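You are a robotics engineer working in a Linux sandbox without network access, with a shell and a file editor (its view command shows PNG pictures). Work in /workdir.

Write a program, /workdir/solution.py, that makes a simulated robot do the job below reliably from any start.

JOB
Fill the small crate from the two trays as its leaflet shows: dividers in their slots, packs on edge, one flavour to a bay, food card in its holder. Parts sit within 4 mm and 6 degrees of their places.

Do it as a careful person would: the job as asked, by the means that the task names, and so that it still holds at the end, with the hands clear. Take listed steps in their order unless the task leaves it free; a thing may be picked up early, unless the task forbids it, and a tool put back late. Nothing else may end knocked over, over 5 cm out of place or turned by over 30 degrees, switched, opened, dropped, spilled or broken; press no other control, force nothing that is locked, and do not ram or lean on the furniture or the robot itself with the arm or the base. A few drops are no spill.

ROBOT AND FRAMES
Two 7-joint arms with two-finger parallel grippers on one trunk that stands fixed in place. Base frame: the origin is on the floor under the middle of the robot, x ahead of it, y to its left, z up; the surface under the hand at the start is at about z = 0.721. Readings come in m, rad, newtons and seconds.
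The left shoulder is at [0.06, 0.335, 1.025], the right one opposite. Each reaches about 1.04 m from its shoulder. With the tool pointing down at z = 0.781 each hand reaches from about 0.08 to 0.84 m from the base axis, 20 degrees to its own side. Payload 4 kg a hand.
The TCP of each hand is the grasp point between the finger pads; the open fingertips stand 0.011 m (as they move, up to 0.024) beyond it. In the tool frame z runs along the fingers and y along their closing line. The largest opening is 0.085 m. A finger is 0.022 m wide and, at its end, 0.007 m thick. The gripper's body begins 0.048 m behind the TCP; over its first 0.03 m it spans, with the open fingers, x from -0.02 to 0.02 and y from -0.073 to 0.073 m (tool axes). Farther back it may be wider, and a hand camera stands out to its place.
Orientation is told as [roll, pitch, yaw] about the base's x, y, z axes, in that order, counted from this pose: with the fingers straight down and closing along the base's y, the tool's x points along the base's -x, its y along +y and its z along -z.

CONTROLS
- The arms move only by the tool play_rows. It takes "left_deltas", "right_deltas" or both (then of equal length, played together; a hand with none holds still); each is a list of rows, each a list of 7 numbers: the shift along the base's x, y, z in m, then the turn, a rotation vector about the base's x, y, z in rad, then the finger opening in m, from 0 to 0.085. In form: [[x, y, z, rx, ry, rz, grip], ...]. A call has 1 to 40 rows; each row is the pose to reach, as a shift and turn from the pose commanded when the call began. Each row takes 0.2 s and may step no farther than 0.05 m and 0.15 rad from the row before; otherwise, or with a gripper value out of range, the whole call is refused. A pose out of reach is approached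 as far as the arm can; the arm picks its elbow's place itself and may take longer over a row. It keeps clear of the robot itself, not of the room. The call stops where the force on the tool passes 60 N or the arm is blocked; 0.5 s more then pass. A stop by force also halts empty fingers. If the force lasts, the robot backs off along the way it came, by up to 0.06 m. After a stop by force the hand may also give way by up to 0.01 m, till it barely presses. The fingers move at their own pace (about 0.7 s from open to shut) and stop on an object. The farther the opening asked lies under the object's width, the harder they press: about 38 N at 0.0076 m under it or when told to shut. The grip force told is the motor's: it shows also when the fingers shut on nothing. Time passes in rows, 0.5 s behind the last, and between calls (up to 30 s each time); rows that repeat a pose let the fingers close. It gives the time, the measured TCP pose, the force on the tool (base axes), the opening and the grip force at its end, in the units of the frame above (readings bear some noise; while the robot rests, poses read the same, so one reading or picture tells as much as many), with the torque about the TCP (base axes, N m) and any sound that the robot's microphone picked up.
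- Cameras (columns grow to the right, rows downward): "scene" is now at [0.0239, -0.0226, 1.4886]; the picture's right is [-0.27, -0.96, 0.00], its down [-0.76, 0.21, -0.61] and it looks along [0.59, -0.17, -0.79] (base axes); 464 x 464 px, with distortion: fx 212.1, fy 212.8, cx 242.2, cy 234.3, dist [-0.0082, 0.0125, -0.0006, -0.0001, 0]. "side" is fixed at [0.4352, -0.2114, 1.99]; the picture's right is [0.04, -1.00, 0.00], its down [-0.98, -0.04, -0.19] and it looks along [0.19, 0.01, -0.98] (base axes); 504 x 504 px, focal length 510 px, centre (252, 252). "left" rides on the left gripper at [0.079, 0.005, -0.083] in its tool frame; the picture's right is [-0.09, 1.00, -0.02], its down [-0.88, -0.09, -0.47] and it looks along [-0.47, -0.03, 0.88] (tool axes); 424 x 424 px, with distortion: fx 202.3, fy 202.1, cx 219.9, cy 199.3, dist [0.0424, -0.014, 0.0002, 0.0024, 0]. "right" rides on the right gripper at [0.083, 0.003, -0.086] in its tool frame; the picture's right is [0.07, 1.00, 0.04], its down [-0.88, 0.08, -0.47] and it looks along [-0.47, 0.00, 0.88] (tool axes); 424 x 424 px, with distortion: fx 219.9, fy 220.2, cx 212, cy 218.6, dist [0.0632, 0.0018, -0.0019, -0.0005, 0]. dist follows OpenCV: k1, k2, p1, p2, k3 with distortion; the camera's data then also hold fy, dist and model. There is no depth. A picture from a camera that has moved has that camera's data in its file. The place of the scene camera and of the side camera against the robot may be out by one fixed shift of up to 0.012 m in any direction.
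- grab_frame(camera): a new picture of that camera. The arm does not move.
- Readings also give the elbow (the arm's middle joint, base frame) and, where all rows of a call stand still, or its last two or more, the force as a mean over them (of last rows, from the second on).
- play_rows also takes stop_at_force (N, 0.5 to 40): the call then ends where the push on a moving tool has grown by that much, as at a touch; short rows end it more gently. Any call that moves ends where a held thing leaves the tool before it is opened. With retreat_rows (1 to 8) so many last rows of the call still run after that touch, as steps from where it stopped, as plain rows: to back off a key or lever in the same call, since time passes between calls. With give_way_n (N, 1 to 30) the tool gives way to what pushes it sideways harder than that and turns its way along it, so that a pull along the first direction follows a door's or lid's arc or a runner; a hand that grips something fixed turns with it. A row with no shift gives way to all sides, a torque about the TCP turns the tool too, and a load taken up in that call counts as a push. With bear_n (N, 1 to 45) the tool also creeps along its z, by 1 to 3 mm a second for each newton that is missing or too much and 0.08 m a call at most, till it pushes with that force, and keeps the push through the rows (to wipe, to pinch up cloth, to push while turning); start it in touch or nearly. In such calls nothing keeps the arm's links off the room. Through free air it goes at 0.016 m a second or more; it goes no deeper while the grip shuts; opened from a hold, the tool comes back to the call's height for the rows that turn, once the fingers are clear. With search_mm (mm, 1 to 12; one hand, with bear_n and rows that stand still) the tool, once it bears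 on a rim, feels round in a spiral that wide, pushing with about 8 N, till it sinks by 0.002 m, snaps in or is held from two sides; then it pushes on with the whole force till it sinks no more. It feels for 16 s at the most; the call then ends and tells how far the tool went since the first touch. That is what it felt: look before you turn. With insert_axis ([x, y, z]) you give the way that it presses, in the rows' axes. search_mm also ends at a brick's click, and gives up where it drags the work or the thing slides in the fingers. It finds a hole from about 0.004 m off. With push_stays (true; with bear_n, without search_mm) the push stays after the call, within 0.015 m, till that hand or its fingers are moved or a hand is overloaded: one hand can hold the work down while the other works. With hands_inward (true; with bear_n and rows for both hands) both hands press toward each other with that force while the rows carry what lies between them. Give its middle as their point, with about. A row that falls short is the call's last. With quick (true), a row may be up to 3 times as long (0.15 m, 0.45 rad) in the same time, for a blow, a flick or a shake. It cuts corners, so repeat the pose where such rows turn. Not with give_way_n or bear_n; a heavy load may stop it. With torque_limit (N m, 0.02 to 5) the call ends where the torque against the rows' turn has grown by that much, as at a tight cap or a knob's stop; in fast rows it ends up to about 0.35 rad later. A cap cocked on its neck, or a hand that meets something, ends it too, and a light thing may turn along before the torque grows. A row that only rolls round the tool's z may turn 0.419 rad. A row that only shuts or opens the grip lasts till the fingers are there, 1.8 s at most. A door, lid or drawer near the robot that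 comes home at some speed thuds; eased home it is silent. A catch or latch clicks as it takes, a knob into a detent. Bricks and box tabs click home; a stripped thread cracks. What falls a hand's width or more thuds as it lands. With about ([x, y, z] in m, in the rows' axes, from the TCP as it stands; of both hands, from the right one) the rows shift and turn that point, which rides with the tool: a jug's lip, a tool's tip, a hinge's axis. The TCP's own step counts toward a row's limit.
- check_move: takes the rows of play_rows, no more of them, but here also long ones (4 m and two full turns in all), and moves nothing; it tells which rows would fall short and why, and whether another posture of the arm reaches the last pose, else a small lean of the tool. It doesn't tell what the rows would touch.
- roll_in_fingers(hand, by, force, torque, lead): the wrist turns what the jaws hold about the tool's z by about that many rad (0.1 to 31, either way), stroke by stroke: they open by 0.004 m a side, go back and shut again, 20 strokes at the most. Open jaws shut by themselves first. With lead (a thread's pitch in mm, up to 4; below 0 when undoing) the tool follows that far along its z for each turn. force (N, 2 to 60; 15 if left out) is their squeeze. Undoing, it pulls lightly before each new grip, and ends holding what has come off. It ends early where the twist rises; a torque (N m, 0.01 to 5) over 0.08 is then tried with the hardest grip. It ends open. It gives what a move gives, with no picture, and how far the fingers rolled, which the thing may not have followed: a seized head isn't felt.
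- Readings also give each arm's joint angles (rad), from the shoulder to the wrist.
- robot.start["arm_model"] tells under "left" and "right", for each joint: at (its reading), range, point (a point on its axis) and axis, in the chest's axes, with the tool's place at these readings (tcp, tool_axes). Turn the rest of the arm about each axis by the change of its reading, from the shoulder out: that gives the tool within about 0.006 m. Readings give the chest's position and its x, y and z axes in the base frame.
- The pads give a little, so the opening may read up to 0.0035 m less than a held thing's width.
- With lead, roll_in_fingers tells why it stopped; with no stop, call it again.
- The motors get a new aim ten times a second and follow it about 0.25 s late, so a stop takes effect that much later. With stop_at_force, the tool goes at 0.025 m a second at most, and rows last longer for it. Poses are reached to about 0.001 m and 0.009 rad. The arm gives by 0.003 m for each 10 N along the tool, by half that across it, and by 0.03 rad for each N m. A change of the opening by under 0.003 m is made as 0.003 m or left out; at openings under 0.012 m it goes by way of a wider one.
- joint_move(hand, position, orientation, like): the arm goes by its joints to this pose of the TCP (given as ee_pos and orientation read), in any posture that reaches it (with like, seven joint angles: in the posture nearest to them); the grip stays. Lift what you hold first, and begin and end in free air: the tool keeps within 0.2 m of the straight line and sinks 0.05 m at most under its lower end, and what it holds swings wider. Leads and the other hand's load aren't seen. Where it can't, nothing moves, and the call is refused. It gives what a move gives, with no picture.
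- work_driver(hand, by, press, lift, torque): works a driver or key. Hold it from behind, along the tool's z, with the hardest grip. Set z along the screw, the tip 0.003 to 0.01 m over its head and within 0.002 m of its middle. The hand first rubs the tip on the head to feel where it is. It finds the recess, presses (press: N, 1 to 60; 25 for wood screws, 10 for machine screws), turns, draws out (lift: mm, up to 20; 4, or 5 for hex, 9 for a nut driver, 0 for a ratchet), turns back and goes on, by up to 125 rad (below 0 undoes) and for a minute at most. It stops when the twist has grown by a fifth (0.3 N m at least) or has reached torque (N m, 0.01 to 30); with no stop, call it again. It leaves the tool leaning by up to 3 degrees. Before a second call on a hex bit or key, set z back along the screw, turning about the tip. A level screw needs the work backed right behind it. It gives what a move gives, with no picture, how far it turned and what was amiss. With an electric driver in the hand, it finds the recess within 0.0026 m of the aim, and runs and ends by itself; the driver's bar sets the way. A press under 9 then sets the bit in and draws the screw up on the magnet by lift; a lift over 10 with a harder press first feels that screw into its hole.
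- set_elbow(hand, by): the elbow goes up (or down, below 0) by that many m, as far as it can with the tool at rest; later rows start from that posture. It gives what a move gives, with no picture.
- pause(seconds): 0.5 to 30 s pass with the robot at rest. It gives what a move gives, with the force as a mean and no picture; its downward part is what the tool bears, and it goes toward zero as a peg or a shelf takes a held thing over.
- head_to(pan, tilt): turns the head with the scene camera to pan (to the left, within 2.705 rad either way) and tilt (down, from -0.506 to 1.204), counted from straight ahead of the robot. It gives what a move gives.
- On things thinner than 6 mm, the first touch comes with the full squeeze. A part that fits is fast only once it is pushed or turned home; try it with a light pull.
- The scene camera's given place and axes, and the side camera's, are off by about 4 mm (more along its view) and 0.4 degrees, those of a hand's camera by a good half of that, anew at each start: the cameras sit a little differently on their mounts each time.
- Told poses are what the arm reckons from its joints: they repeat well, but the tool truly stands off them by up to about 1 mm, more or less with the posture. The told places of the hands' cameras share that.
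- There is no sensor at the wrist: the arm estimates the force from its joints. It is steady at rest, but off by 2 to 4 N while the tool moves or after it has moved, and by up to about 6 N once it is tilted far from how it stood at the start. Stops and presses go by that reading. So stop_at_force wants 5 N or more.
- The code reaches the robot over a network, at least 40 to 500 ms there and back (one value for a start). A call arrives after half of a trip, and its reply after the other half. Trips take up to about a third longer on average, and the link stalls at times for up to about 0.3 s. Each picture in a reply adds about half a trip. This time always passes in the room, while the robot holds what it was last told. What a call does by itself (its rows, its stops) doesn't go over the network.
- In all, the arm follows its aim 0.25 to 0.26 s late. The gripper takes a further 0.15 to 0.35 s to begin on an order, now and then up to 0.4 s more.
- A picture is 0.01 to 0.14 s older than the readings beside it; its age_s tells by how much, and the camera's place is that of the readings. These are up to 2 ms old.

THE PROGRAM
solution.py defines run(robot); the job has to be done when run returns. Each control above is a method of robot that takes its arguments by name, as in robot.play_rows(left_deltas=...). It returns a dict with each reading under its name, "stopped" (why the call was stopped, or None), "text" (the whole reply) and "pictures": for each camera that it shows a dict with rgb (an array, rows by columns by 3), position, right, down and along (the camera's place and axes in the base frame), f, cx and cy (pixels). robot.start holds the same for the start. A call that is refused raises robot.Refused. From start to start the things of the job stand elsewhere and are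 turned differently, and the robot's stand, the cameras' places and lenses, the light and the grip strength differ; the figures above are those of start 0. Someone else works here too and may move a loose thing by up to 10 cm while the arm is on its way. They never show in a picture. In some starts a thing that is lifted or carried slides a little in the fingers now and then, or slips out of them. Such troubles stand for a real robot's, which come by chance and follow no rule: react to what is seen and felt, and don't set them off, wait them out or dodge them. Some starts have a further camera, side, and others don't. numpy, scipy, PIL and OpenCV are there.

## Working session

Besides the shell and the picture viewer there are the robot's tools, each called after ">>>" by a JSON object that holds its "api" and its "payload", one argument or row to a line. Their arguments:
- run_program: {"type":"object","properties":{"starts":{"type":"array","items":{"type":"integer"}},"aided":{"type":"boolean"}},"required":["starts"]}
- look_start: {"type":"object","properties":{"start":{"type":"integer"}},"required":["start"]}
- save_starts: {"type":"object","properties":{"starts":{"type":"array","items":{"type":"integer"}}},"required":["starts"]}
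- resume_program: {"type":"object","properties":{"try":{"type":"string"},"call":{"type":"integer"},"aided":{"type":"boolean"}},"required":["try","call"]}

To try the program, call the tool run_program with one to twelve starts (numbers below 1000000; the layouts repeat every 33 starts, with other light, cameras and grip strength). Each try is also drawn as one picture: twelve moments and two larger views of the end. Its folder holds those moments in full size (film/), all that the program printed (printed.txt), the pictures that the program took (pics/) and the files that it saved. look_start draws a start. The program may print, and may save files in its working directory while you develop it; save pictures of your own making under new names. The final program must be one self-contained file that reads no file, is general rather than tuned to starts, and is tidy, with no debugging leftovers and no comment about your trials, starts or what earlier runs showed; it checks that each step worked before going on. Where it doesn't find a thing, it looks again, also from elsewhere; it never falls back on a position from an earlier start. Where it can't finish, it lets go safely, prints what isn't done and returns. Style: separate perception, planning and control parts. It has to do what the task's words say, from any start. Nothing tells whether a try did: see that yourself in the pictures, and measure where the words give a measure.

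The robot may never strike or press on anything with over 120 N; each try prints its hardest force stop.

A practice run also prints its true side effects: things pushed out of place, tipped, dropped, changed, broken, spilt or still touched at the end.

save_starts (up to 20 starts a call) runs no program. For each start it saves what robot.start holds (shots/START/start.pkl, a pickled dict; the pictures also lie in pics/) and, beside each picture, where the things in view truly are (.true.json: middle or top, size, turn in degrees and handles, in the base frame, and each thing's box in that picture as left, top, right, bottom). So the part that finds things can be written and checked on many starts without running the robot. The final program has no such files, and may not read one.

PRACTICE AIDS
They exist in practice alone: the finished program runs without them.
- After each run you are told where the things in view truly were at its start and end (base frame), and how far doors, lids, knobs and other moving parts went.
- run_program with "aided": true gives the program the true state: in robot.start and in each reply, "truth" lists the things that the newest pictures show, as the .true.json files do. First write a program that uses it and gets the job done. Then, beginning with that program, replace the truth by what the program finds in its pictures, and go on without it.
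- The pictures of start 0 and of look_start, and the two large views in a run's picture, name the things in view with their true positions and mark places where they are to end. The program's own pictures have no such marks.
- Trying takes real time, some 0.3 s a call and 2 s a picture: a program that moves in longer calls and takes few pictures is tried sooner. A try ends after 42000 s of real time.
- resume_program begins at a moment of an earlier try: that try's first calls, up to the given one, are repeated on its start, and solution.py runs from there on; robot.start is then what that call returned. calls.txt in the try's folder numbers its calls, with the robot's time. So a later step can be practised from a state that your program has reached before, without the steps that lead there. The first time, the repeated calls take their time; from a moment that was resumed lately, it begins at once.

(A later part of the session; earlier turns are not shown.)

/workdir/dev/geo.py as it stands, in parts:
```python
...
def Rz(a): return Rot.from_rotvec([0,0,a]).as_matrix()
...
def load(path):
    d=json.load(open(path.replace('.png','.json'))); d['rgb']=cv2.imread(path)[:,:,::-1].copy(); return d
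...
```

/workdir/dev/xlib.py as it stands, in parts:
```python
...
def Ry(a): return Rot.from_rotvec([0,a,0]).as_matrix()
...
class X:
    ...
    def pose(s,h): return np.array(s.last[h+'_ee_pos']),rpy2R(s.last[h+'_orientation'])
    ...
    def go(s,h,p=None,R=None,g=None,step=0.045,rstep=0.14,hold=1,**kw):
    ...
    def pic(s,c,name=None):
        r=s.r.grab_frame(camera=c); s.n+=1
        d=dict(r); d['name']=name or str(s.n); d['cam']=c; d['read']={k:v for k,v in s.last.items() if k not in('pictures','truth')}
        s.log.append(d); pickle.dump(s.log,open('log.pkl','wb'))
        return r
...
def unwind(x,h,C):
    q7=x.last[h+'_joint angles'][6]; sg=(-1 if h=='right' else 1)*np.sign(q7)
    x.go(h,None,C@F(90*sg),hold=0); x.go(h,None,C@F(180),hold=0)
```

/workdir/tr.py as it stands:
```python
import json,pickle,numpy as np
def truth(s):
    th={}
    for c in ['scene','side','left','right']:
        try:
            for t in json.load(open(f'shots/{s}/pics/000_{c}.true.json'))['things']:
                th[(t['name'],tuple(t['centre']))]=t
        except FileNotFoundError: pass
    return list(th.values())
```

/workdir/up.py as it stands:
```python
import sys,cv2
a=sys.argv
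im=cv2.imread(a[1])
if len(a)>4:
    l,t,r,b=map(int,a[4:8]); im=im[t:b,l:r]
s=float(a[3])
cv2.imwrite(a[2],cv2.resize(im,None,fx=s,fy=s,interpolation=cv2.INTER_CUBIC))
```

View /workdir/v/a.png

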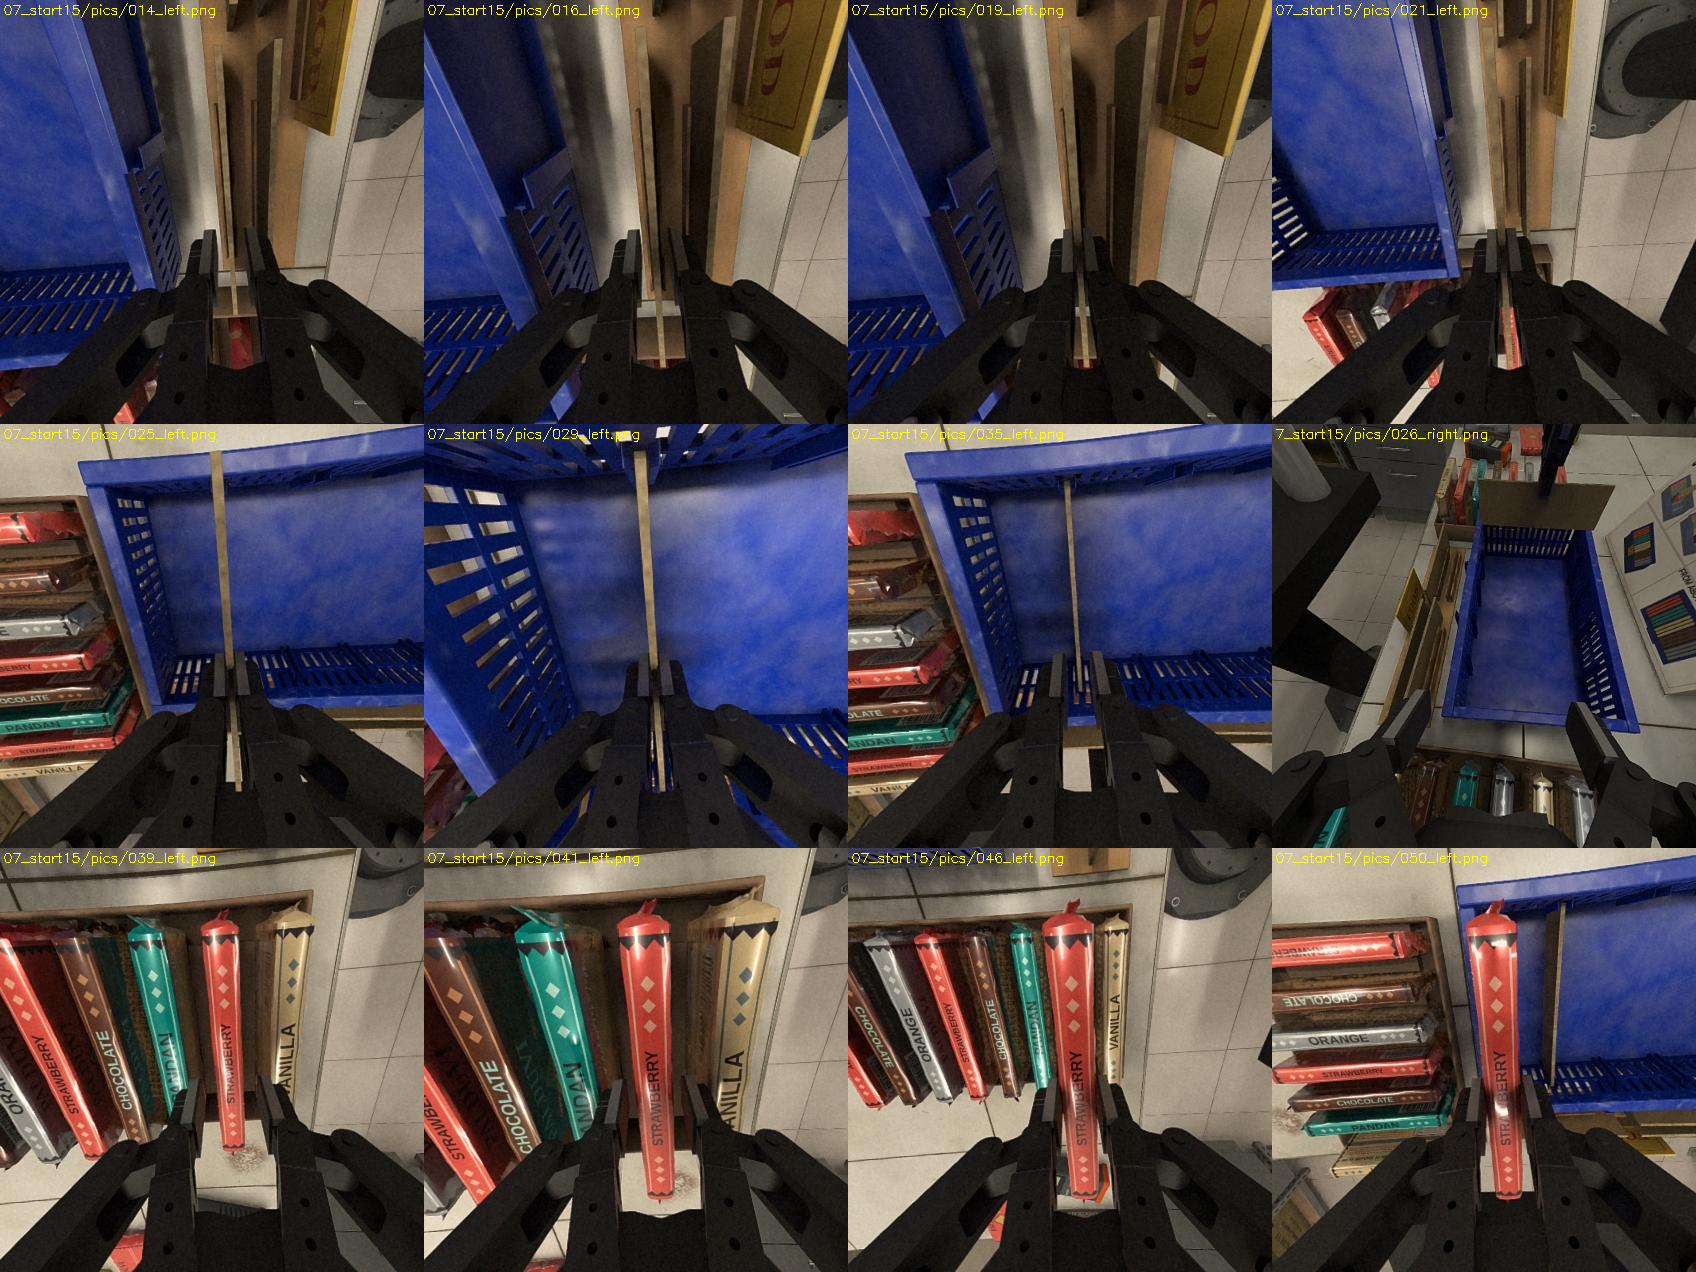

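View /workdir/v/b.png

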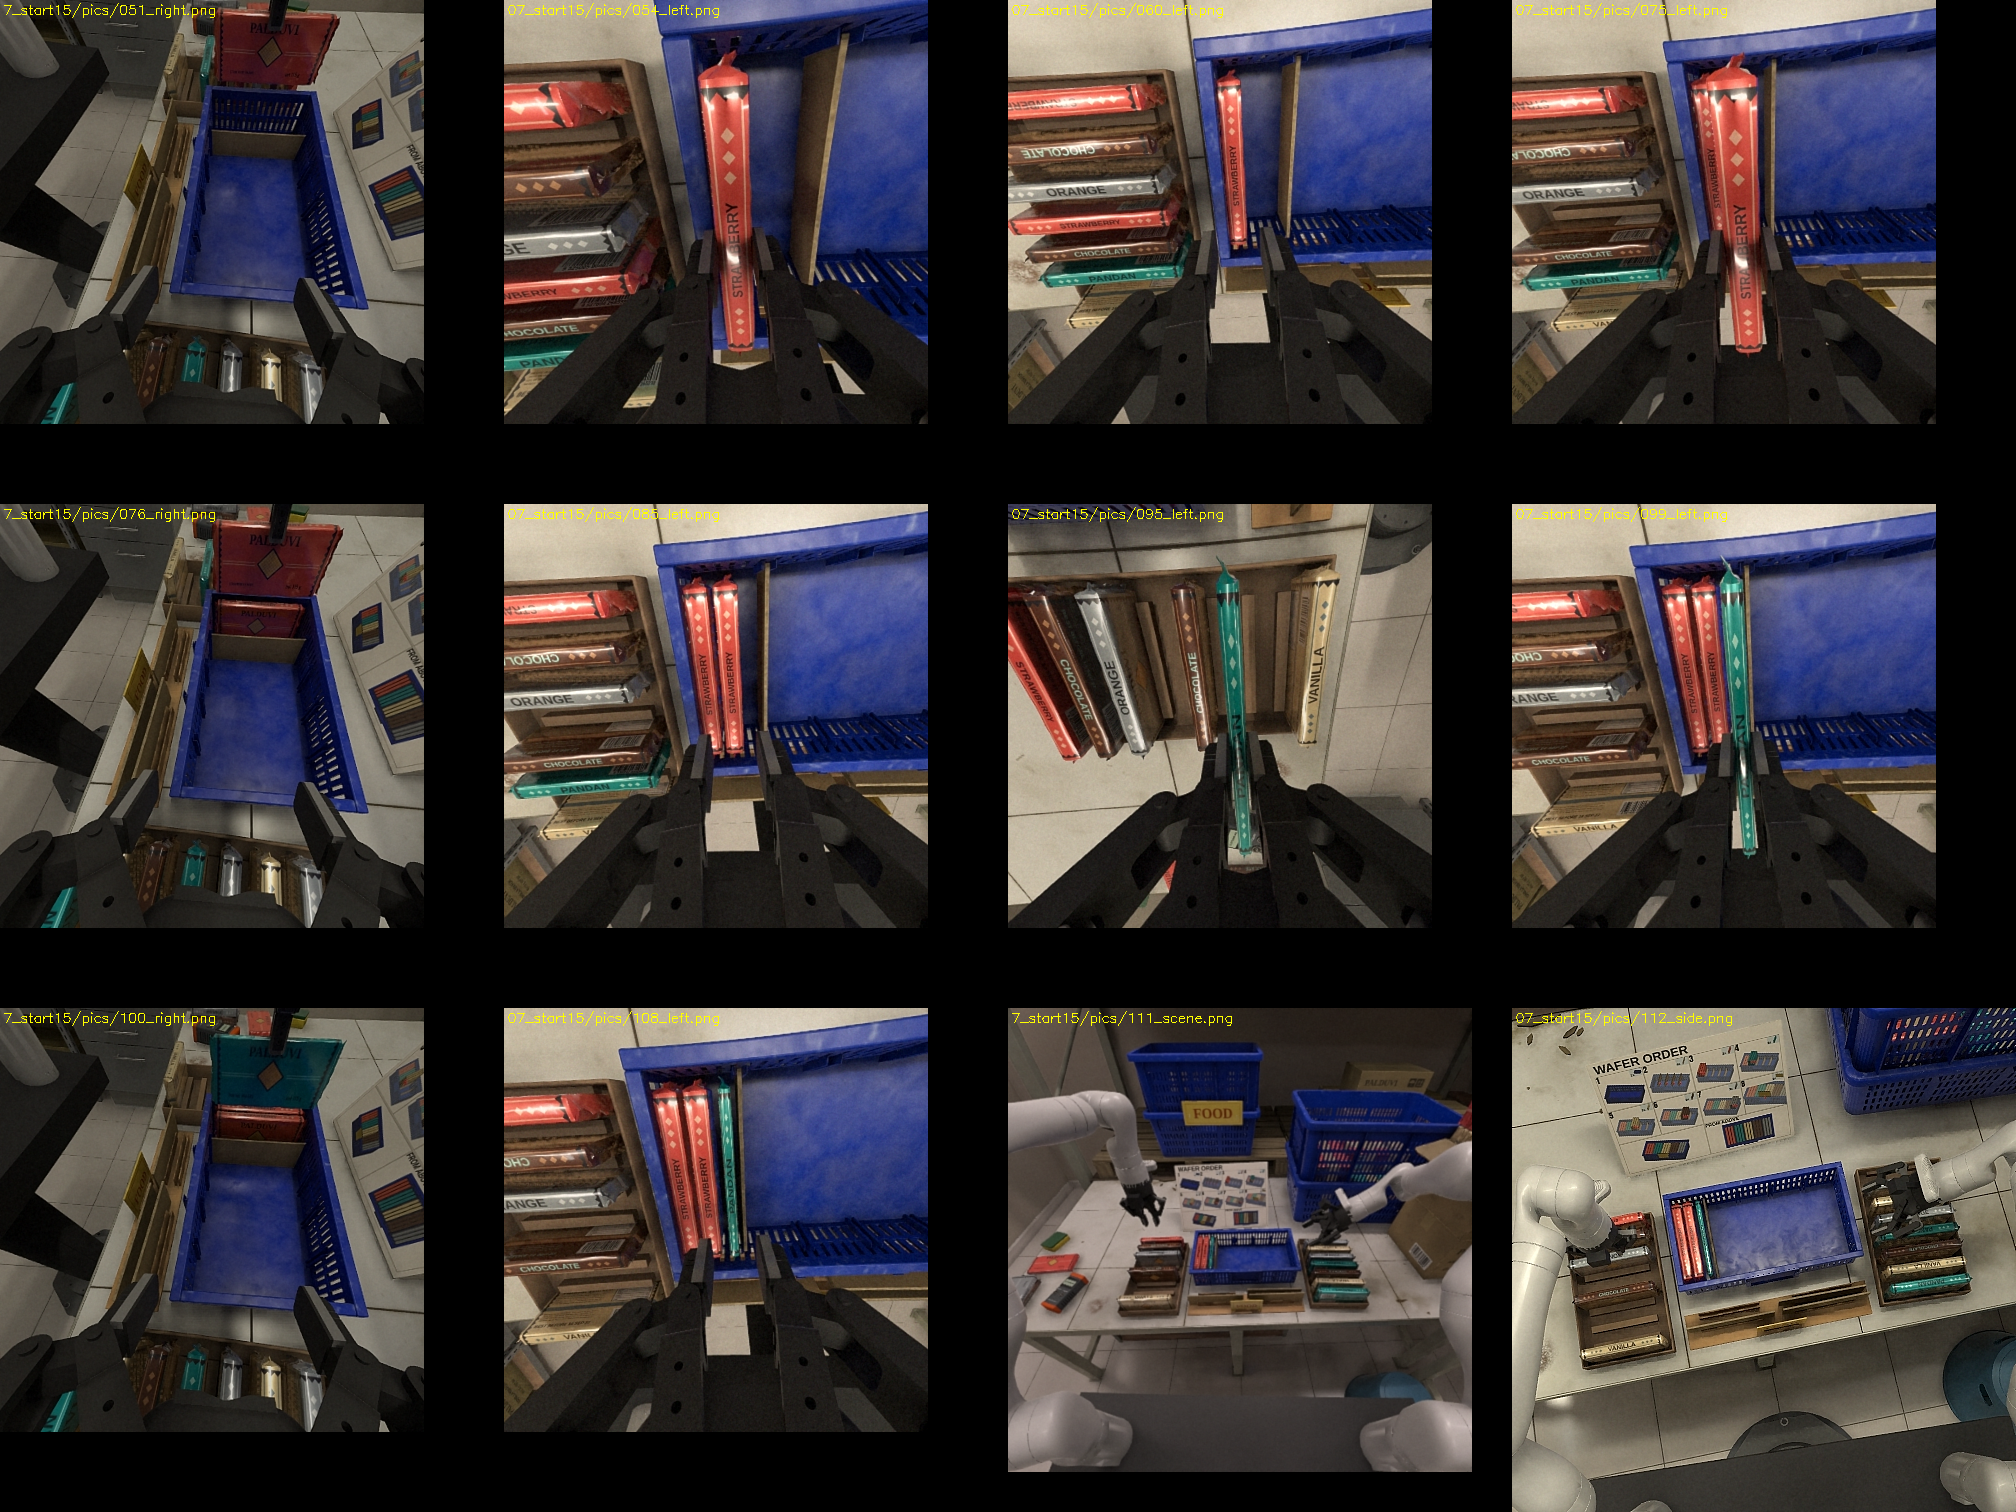

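```bash
cd /workdir; cat > dev/m5.py <<'E'
import sys; sys.path.insert(0,'dev'); sys.path.insert(0,'.')
from geo import *
from tr import truth
S={'L':np.array([.06,.335,1.025]),'R':np.array([.06,-.335,1.025])}
def lean(h,p,yaw,zt):
    # least in-plane lean (deg) reaching both low and lifted tip; nan if plane too far
    u=np.array([np.cos(yaw),np.sin(yaw),0]); d=np.array([p[0],p[1],0])-S[h]; u=u*np.sign(u@d)
    for b in range(0,80,1):
        ok=True
        for z in (zt,zt+0.11):
            w=np.array([p[0],p[1],z])-0.333*(u*np.sin(b*D)-np.array([0,0,np.cos(b*D)]))
            ok&=np.linalg.norm(w-S[h])<0.728
        if ok: return b
    return 99
for s in range(33):
    T=truth(s); cr=[t for t in T if 'crate' in t['name'] and 'small' in t['name']][0]
    a=(cr['yaw']+90)*D; a=(a+np.pi/2)%np.pi-np.pi/2; C=Rz(a); o=np.array(cr['centre']); o[2]-=.05
    P=[(C.T@(np.array(t['centre'])-o),t) for t in T if 'tray pack' in t['name']]
    L=sorted([p for p in P if p[0][1]>0],key=lambda p:p[0][0]); R=sorted([p for p in P if p[0][1]<0],key=lambda p:p[0][0])
    bays={h:[lean(h,o+C@[0,y,0],a,o[2]+.085) for y in(.181,.103,0,-.103,-.181)] for h in'LR'}
    f=lambda h,X:[lean(h,t['centre'],t['yaw']*D+np.pi/2*0,o[2]+.08) for _,t in X]
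    print(s,'%.2f %.2f %3d'%(o[0],o[1],a/D),''.join(t['name'][0] for _,t in L),''.join(t['name'][0] for _,t in R),'bays',bays['L'],bays['R'],'R@L',f('R',L[:3]),'L@R',f('L',R[:2]),'own',f('L',L[-3:]),f('R',R[-2:]))
E
python3 dev/m5.py | sed 's/, /,/g'
```

```text
0 0.76 -0.24 -11 vspcsoc ppv bays [25,31,43,70,99] [18,10,3,0,0] R@L [16,21,27] L@R [99,99] own [99,99,99] [0,27]
1 0.69 0.15  13 vspcsocp pv bays [0,0,0,4,16] [42,30,19,11,8] R@L [37,42,50] L@R [33,53] own [0,0,0] [0,99]
2 0.68 0.12   6 vspcsovp pc bays [0,0,0,4,14] [43,29,16,7,2] R@L [36,43,53] L@R [21,27] own [0,0,0] [0,0]
3 0.62 -0.14 -12 vspcsop vcp bays [0,0,8,20,32] [2,0,0,0,0] R@L [9,14,19] L@R [36,99] own [0,0,99] [0,0]
4 0.60 0.10  13 vspcso pcvp bays [0,0,0,0,6] [21,11,1,0,0] R@L [19,24,29] L@R [17,24] own [0,0,0] [0,0]
5 0.70 0.03   5 vspcsopp vc bays [0,0,4,17,31] [29,19,9,3,0] R@L [25,31,39] L@R [35,63] own [0,0,0] [0,0]
6 0.75 0.11   7 vspcsopv cp bays [0,0,6,17,28] [50,36,24,16,12] R@L [38,48,62] L@R [18,29] own [0,0,99] [0,0]
7 0.66 0.06   4 vspcsocv pp bays [0,0,0,5,16] [29,17,5,0,0] R@L [25,30,36] L@R [12,27] own [0,0,0] [0,0]
8 0.72 -0.12  -1 vspcsopv cp bays [4,10,22,39,65] [15,7,0,0,0] R@L [11,19,28] L@R [44,99] own [0,0,99] [0,0]
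9 0.68 -0.01   4 vspcsoc ppv bays [0,0,4,17,31] [21,11,2,0,0] R@L [16,22,28] L@R [30,48] own [0,0,0] [0,0]
10 0.73 -0.09  -1 vspcsovp cp bays [5,10,21,36,54] [21,12,4,0,0] R@L [12,18,25] L@R [41,47] own [0,6,99] [0,0]
11 0.71 0.02  -4 vspcsov cpp bays [0,0,6,15,24] [40,25,11,0,0] R@L [39,47,58] L@R [12,19] own [0,0,6] [0,0]
12 0.60 0.10  13 vspcsop vpc bays [0,0,0,0,5] [21,10,0,0,0] R@L [17,23,30] L@R [11,13] own [0,0,0] [0,0]
13 0.74 -0.07  -3 vspcso cvpp bays [7,12,20,33,48] [27,17,8,1,0] R@L [28,33,38] L@R [37,55] own [0,0,18] [0,0]
14 0.74 0.00  10 vspcso vppc bays [0,2,13,30,50] [26,18,11,7,6] R@L [31,37,45] L@R [39,45] own [0,0,0] [0,33]
15 0.65 0.01   3 vspcsoc pvp bays [0,0,0,8,21] [20,9,0,0,0] R@L [16,21,27] L@R [18,23] own [0,0,0] [0,0]
16 0.69 -0.09  -6 vspcsovp cp bays [0,4,12,24,36] [20,8,0,0,0] R@L [27,30,35] L@R [32,55] own [0,99,99] [0,0]
17 0.64 0.22  13 vspcso cppv bays [0,0,0,0,0] [52,35,21,12,7] R@L [42,50,63] L@R [3,6] own [0,0,0] [0,0]
18 0.66 -0.04   2 vspcso cpvp bays [0,0,3,17,32] [15,5,0,0,0] R@L [7,12,19] L@R [35,42] own [0,0,0] [0,0]
19 0.77 -0.21  -9 vspcsovp cp bays [23,28,40,61,99] [20,12,4,0,0] R@L [14,20,28] L@R [99,99] own [99,99,99] [0,22]
20 0.67 -0.17 -12 vspcsov pcp bays [6,11,19,32,47] [8,0,0,0,0] R@L [7,11,16] L@R [56,99] own [0,99,99] [0,0]
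21 0.76 -0.21 -10 vspcsop vpc bays [21,27,37,55,99] [19,11,3,0,0] R@L [24,28,33] L@R [99,99] own [99,99,99] [0,0]
22 0.65 -0.11   0 vspcsovp cp bays [0,0,10,27,46] [5,0,0,0,0] R@L [1,6,12] L@R [41,48] own [0,0,0] [0,0]
23 0.74 -0.22  -6 vspcsopv pc bays [20,27,39,64,99] [14,7,1,0,0] R@L [11,16,21] L@R [99,99] own [99,99,99] [0,0]
24 0.70 -0.07  -3 vspcsopv pc bays [0,5,14,27,41] [21,11,1,0,0] R@L [21,29,37] L@R [44,99] own [0,99,99] [0,0]
25 0.65 -0.01   7 vspcsoc vpp bays [0,0,0,13,30] [14,5,0,0,0] R@L [7,13,19] L@R [24,29] own [0,0,0] [0,0]
26 0.72 0.16  10 vspcsopv pc bays [0,0,0,9,19] [57,40,27,18,13] R@L [50,61,99] L@R [21,34] own [0,0,19] [0,0]
27 0.67 -0.10  -6 vspcsoc vpp bays [0,3,11,23,36] [15,4,0,0,0] R@L [19,23,28] L@R [29,99] own [0,0,99] [0,0]
28 0.73 -0.02   4 vspcsopv pc bays [0,3,13,28,44] [26,17,9,4,1] R@L [26,38,54] L@R [99,99] own [0,0,28] [0,20]
29 0.70 0.15   9 vspcsop pcv bays [0,0,0,4,14] [49,34,20,11,7] R@L [40,48,60] L@R [9,14] own [0,0,0] [0,0]
30 0.67 -0.19  -7 vspcso ppvc bays [6,12,23,39,61] [5,0,0,0,0] R@L [2,6,11] L@R [60,99] own [0,0,0] [0,0]
31 0.61 0.07   4 vspcsovp cp bays [0,0,0,0,6] [24,10,0,0,0] R@L [22,27,33] L@R [26,36] own [0,0,0] [0,0]
32 0.64 -0.22  -7 vspcsov cpp bays [5,12,25,44,99] [0,0,0,0,0] R@L [0,0,3] L@R [99,99] own [0,0,0] [0,0]
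```

```bash
cd /workdir; python3 - <<'E'
import pickle,numpy as np,sys
sys.path.insert(0,'.')
from tr import truth
s=pickle.load(open('shots/0/start.pkl','rb'))
print(s['arm_model']['left']['range'])
for t in truth(0): print(t['name'],t['centre'],t['yaw'])
E
python3 up.py start0/pics/000_side.png v/a.png 3
```

```text
[[-3.05433, 3.05433], [-2.19911, 2.19911], [-3.05433, 3.05433], [0.03491, 2.53073], [-3.05433, 3.05433], [-2.04204, 2.04204], [-3.05433, 3.05433]]
small blue crate [0.759, -0.24, 0.771] -101.0
card divider [0.626, -0.105, 0.758] -101.0
card divider [0.585, -0.317, 0.758] 79.0
card divider [0.597, -0.099, 0.758] -101.0
card divider [0.556, -0.311, 0.758] 79.0
food card [0.545, -0.179, 0.762] 78.0
vanilla tray pack [0.638, 0.179, 0.769] -107.0
strawberry tray pack [0.676, 0.168, 0.769] -107.0
pandan tray pack [0.715, 0.156, 0.769] -107.0
chocolate tray pack [0.753, 0.144, 0.769] -107.0
strawberry tray pack [0.791, 0.132, 0.769] -107.0
orange tray pack [0.829, 0.121, 0.769] -107.0
vanilla tray pack [0.726, -0.583, 0.769] -102.0
pandan tray pack [0.686, -0.575, 0.769] -102.0
chocolate tray pack [0.868, 0.11, 0.769] 73.0
pandan tray pack [0.53, -0.542, 0.769] 79.0
```

View /workdir/v/a.png

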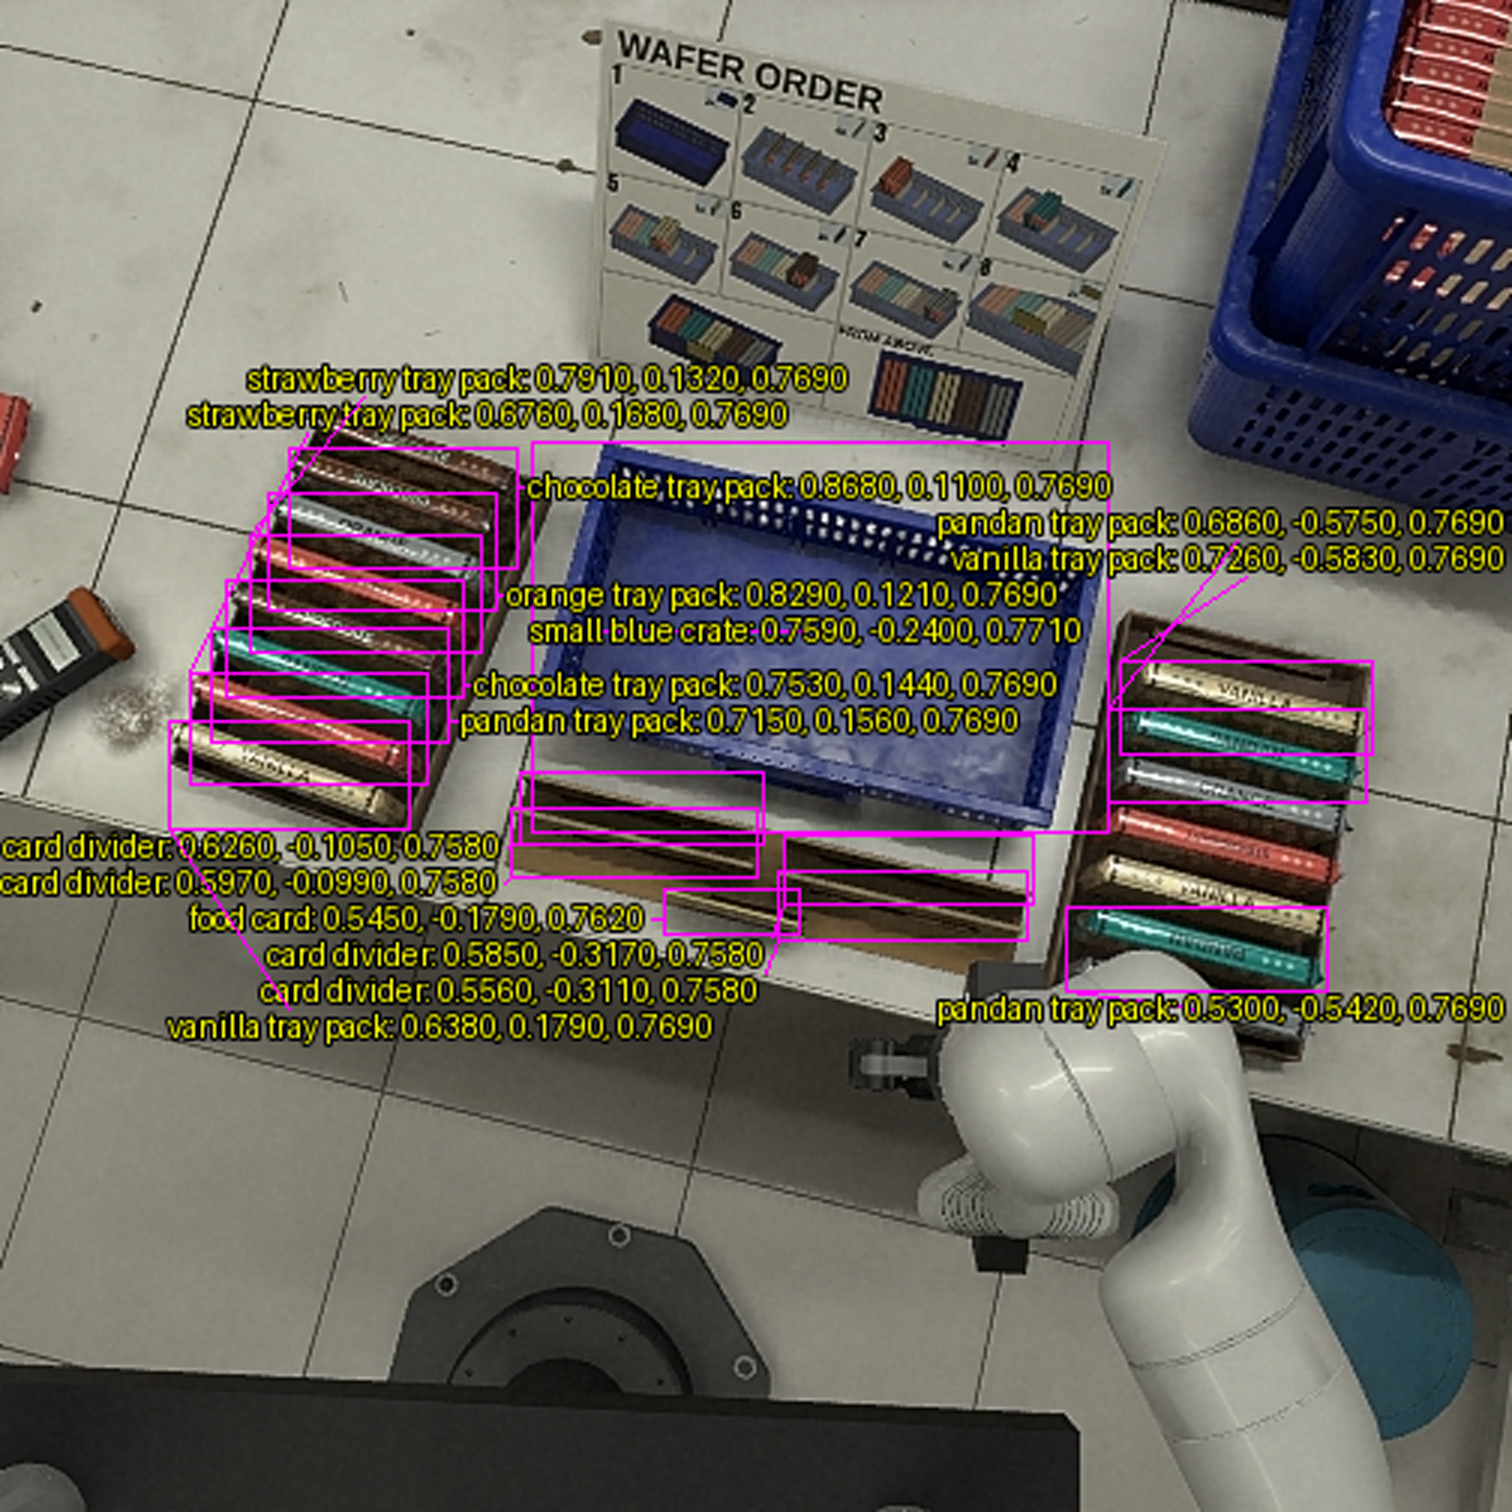

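```bash
cd /workdir; cat > dev/x5.py <<'E'
def frame(u):
    u=np.array(u,float); z=np.array([0,0,-1.]); return np.c_[u,np.cross(z,u),z]
def run(robot):
    x=X(robot)
    C=Rz(-11*D); o=np.array([0.759,-0.24,0.721])+C@[0.0035,0,0]
    W=lambda *p:o+C@np.array(p)
    A=Rz(-17*D); slot=lambda k:np.array([0.638,0.179,o[2]+0.092])+A@[0.04*k,0,0]
    def show(near,tag=''):
        for t in x.last['truth']:
            if np.linalg.norm(np.array(t['centre'])[:2]-near[:2])<0.06:
                print('   ',tag,t['name'],(C.T@(np.array(t['centre'])-o)*1000).round(1),(A.T@(np.array(t['centre'])-slot(0))*1000).round(1),t['yaw'],t['tilt'])
    x.go('left',[0.4,0.5,1.1]); x.go('right',[0.35,-0.5,1.1])
    unwind(x,'left',C); unwind(x,'right',C)
    def tool(top,P,lean,depth):
        R=P@Ry(lean*D); tip=top+P[:,2]*(depth-0.011*abs(np.sin(lean*D)))
        return tip-R[:,2]*0.024,R
    up=lambda d:np.array([0,0,d])
    def pick(h,top,u,lean,depth,opn,shut):
        p,R=tool(top,frame(u),lean,depth)
        x.go(h,p+up(.12),R,opn); x.go(h,p+up(.04),R,opn); x.pic(h)
        x.go(h,p,R,opn,step=0.01,stop_at_force=10); x.go(h,p,R,shut,hold=4); x.pic(h)
        x.go(h,p+up(.12),R,shut,step=0.015); x.pic(h); show(top,'lifted')
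    def place(h,top,u,lean,depth,opn,tilt=0):
        P=Rot.from_rotvec(A[:,1]*-tilt*D).as_matrix()@frame(u)
        p,R=tool(top,P,lean,depth)
        x.go(h,p+up(.105),R,step=0.03); x.pic(h); show(top,'over')
        x.go(h,p,R,step=0.006,stop_at_force=8); x.pic(h); show(top,'down')
        x.go(h,None,None,opn,hold=4)
        x.go(h,p+up(.09),R,step=0.015); x.pic(h); show(top,'left')
    def tiltpick(h,k,u,lean,a0,tau,shut,depth=0.014):
        rot=lambda a:Rot.from_rotvec(A[:,1]*-a*D).as_matrix()
        top=slot(k); P0=rot(a0)@frame(u)
        p,R=tool(top+A[:,0]*(-0.003*a0/25),P0,lean,depth)
        opn=0.032+0.002*a0/25
        x.go(h,p-P0[:,2]*.10,R,opn); x.go(h,p-P0[:,2]*.04,R,opn); x.pic(h)
        x.go(h,p,R,opn,step=0.008,stop_at_force=10); x.pic(h); show(top,'straddle')
        b=top-up(.088)-A[:,0]*.0105
        P1=rot(tau)@frame(u); p,R=tool(b+rot(tau)@(top-b),P1,lean,depth)
        x.go(h,p,R,0.027,step=0.004,stop_at_force=10); x.pic(h); show(top,'tilted')
        x.go(h,p,R,shut,hold=4); x.pic(h); show(top,'shut')
        x.go(h,p-P1[:,2]*.11,R,step=0.012); x.pic(h); show(top,'lifted')
    ex,ey=C[:,0],C[:,1]
    pick('left',np.array([0.626,-0.105,o[2]+.068]),-ey,30,0.020,0.016,0)
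    x.go('left',W(-0.12,0.1,0.23),frame(Rz(-45*D)@ex)@Ry(30*D))
    place('left',W(0,.117,.066),ex,30,0.020,0.014)
    x.go('left',W(-0.12,0.3,0.23),frame(Rz(-45*D)@ex)@Ry(30*D))
    pick('right',np.array([0.545,-0.179,o[2]+.076]),ey,0,0.012,0.016,0)
    place('right',W(-0.1175,0,.117),ey,0,0.012,0.014)
    x.go('right',W(-0.15,-0.3,0.3),frame(ex))
    pick('left',slot(1),-A[:,1],30,0.018,0.032,0.017)
    x.go('left',W(-0.1,0.25,0.23),frame(Rz(-45*D)@ex)@Ry(30*D))
    place('left',W(0.003,.132,.092+.020),ex,30,0.018,0.026)
    x.go('left',W(-0.1,0.3,0.23),frame(Rz(-45*D)@ex)@Ry(30*D))
    tiltpick('left',4,-A[:,1],30,8,6,0.018,0.018)
    x.go('left',W(-0.1,0.25,0.23),frame(Rz(-45*D)@ex)@Ry(30*D))
    place('left',W(-0.003,.180,.092+.028),ex,30,0.018,0.026)
    x.go('left',W(-0.1,0.3,0.23),frame(Rz(-45*D)@ex)@Ry(15*D))
    tiltpick('left',5,-A[:,1],0,13,11,0.016)
    place('left',slot(1)+up(.002),-A[:,1],0,0.014,0.03)
    tiltpick('left',6,-A[:,1],0,20,16,0.018)
    place('left',slot(4)+up(.002)-A[:,0]*.007,-A[:,1],0,0.014,0.03,tilt=5)
    tiltpick('left',7,-A[:,1],0,27,22,0.018)
    x.go('left',W(-0.1,0.3,0.23),frame(Rz(-45*D)@ex)@Ry(30*D))
    x.pic('left'); x.pic('side'); show(x.pose('left')[0],'held')
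    x.go('left',W(-0.16,0.25,0.23),frame(-ey))
    pick('right',np.array([0.530,-0.542,o[2]+.092]),ey,0,0.013,0.032,0.014)
    place('right',np.array([0.530,-0.542,o[2]+.094]),ey,0,0.013,0.032)
    pick('right',np.array([0.569,-0.550,o[2]+.092]),ey,0,0.013,0.032,0.012)
    place('right',np.array([0.569,-0.550,o[2]+.094]),ey,0,0.013,0.032)
    T=Rz(-11.5*D); q=np.array([0.726,-0.583,o[2]])+T@[0.045,0,0]
    x.go('right',q+up(.16),frame(T[:,1]),0.0); x.go('right',q+up(.054),step=0.01,stop_at_force=8); x.pic('right')
    x.go('right',q+up(.054)+T@[0.03,0,0],step=0.003,stop_at_force=15); x.pic('right'); show(q-T@[0.045,0,0],'pushed')
    x.go('right',q+up(.16)); x.pic('side')
E
cat dev/xlib.py dev/x5.py > solution.py; grep -n "def unwind" solution.py
```

```text
44:def unwind(x,h,C):
```

>>> {"api": "run_program", "payload": {
  "starts": [0],
  "aided": true
}}

```text
start 0: the program ran to its end; ended at 237 s after 164 calls; force stops 0; side effects: order vanilla broken; order chocolate is still touched; picture: runs/008_start0/film.png
truly, at the start (base frame, m): small blue crate middle [0.759, -0.24, 0.771], turned -101.0 degrees; card divider middle [0.626, -0.105, 0.758], turned -101.0 degrees; card divider middle [0.585, -0.317, 0.758], turned 79.0 degrees; card divider middle [0.597, -0.099, 0.758], turned -101.0 degrees; card divider middle [0.556, -0.311, 0.758], turned 79.0 degrees; food card middle [0.545, -0.179, 0.762], turned 78.0 degrees; vanilla tray pack middle [0.638, 0.179, 0.769], turned -107.0 degrees; strawberry tray pack middle [0.676, 0.168, 0.769], turned -107.0 degrees; pandan tray pack middle [0.715, 0.156, 0.769], turned -107.0 degrees; chocolate tray pack middle [0.753, 0.144, 0.769], turned -107.0 degrees; strawberry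 tray pack middle [0.791, 0.132, 0.769], turned -107.0 degrees; orange tray pack middle [0.829, 0.121, 0.769], turned -107.0 degrees; vanilla tray pack middle [0.726, -0.583, 0.769], turned -102.0 degrees; pandan tray pack middle [0.686, -0.575, 0.769], turned -102.0 degrees; chocolate tray pack middle [0.868, 0.11, 0.769], turned 73.0 degrees; pandan tray pack middle [0.53, -0.542, 0.769], turned 79.0 degrees
truly, at the end (base frame, m): small blue crate middle [0.759, -0.24, 0.771], turned -101.0 degrees; card divider middle [0.785, -0.125, 0.756], turned -11.0 degrees; card divider middle [0.585, -0.317, 0.758], turned 79.0 degrees; card divider middle [0.598, -0.099, 0.758], turned -101.0 degrees; card divider middle [0.557, -0.311, 0.758], turned 79.0 degrees; food card middle [0.648, -0.218, 0.808], turned 79.0 degrees; vanilla tray pack middle [0.618, 0.184, 0.769], turned -108.0 degrees; strawberry tray pack middle [0.79, -0.111, 0.769], turned -11.0 degrees; pandan tray pack middle [0.693, 0.16, 0.769], turned -108.0 degrees; chocolate tray pack middle [0.732, 0.148, 0.769], turned -108.0 degrees; strawberry tray pack middle [0.762, 0.138, 0.771], turned -108.0 degrees; orange tray pack middle [0.656, 0.172, 0.769], turned -108.0 degrees; vanilla tray pack middle [0.726, -0.583, 0.769], turned -102.0 degrees; pandan tray pack middle [0.686, -0.575, 0.769], turned -102.0 degrees; chocolate tray pack middle [0.808, 0.122, 0.769], turned 72.0 degrees; pandan tray pack middle [0.53, -0.542, 0.769], turned 79.0 degrees

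right t=235.8 to [ 0.7995 -0.598   0.775 ] err [-58.   12.8  76.6] [-0.17 -0.55  0.06] F [-0.1, 0.5, 0.5] w 0.0 28.8 stop None [] q [-0.38, 1.377, -0.89, 0.073, 0.876, 1.698, 1.693] 2.7s
time: 235.8
left_ee_pos: [0.6537, 0.0356, 0.9517]
left_orientation: [-0.003, 0.0, 1.377]
left_contact_force: [-2.7, 2.1, -2.0]
left_moment: [-0.18, -0.44, -0.23]
left_gripper_width: 0.0211
left_grasp_force: 17.6
left_joint angles: [0.424, 0.977, -0.129, 0.599, 0.108, 1.566, 1.267]
left_elbow: [0.38, 0.1918, 1.2609]
right_ee_pos: [0.7415, -0.5852, 0.8516]
right_orientation: [0.019, 0.002, -1.771]
right_contact_force: [-0.1, 0.5, 0.5]
right_moment: [-0.06, -0.08, -0.05]
right_gripper_width: 0.0
right_grasp_force: 28.8
right_joint angles: [-0.38, 1.377, -0.89, 0.073, 0.876, 1.698, 1.693]
right_elbow: [0.44, -0.4901, 1.1099]
right hand out of reach, approached as far as the arm can: row 5 (row 5: joint 4 at its end (1 is at the shoulder); short by 0.005 m and 0.0 rad)
right joints allow a turn about the tool's z of: [4.712, -1.222]
chest position: [-0.0001, -0.0002, 1.0249]
chest axes: [[1.0, 0.0, 0.0], [0.0, 1.0, 0.0], [0.0, 0.0, 1.0]]
head pan, tilt: [-0.276, 0.911]
    pushed vanilla tray pack [  29.6 -343.    48. ] [ 306.9 -703.   -44. ] -102.0 0
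    pushed pandan tray pack [ -11.2 -342.8   48. ] [ 266.4 -707.   -44. ] -102.0 0
right t=236.8 to [ 0.7701 -0.592   0.881 ] err [-27.9   6.6 -28.6] [-0.02 -0.11 -0.  ] F [-0.3, 0.7, 0.4] w 0.0 28.6 stop None [] q [-0.368, 1.386, -0.888, 0.037, 0.878, 1.71, 1.709] 1.2s
time: 236.8
left_ee_pos: [0.6536, 0.0357, 0.9516]
left_orientation: [-0.003, 0.0, 1.377]
left_contact_force: [-2.7, 2.1, -1.9]
left_moment: [-0.18, -0.43, -0.22]
left_gripper_width: 0.0211
left_grasp_force: 16.7
left_joint angles: [0.424, 0.977, -0.129, 0.6, 0.108, 1.566, 1.267]
left_elbow: [0.38, 0.1918, 1.2609]
right_ee_pos: [0.7422, -0.5854, 0.8524]
right_orientation: [0.021, 0.002, -1.771]
right_contact_force: [-0.3, 0.7, 0.4]
right_moment: [-0.06, -0.14, -0.18]
right_gripper_width: 0.0
right_grasp_force: 28.6
right_joint angles: [-0.368, 1.386, -0.888, 0.037, 0.878, 1.71, 1.709]
right_elbow: [0.4419, -0.486, 1.1069]
right hand out of reach, approached as far as the arm can: row 1 (row 1: joint 4 at its end (1 is at the shoulder); short by 0.04 m and 0.0 rad)
right joints allow a turn about the tool's z of: [4.712, -1.396]
chest position: [-0.0001, -0.0002, 1.0249]
chest axes: [[1.0, 0.0, 0.0], [0.0, 1.0, 0.0], [0.0, 0.0, 1.0]]
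head pan, tilt: [-0.276, 0.911]
```

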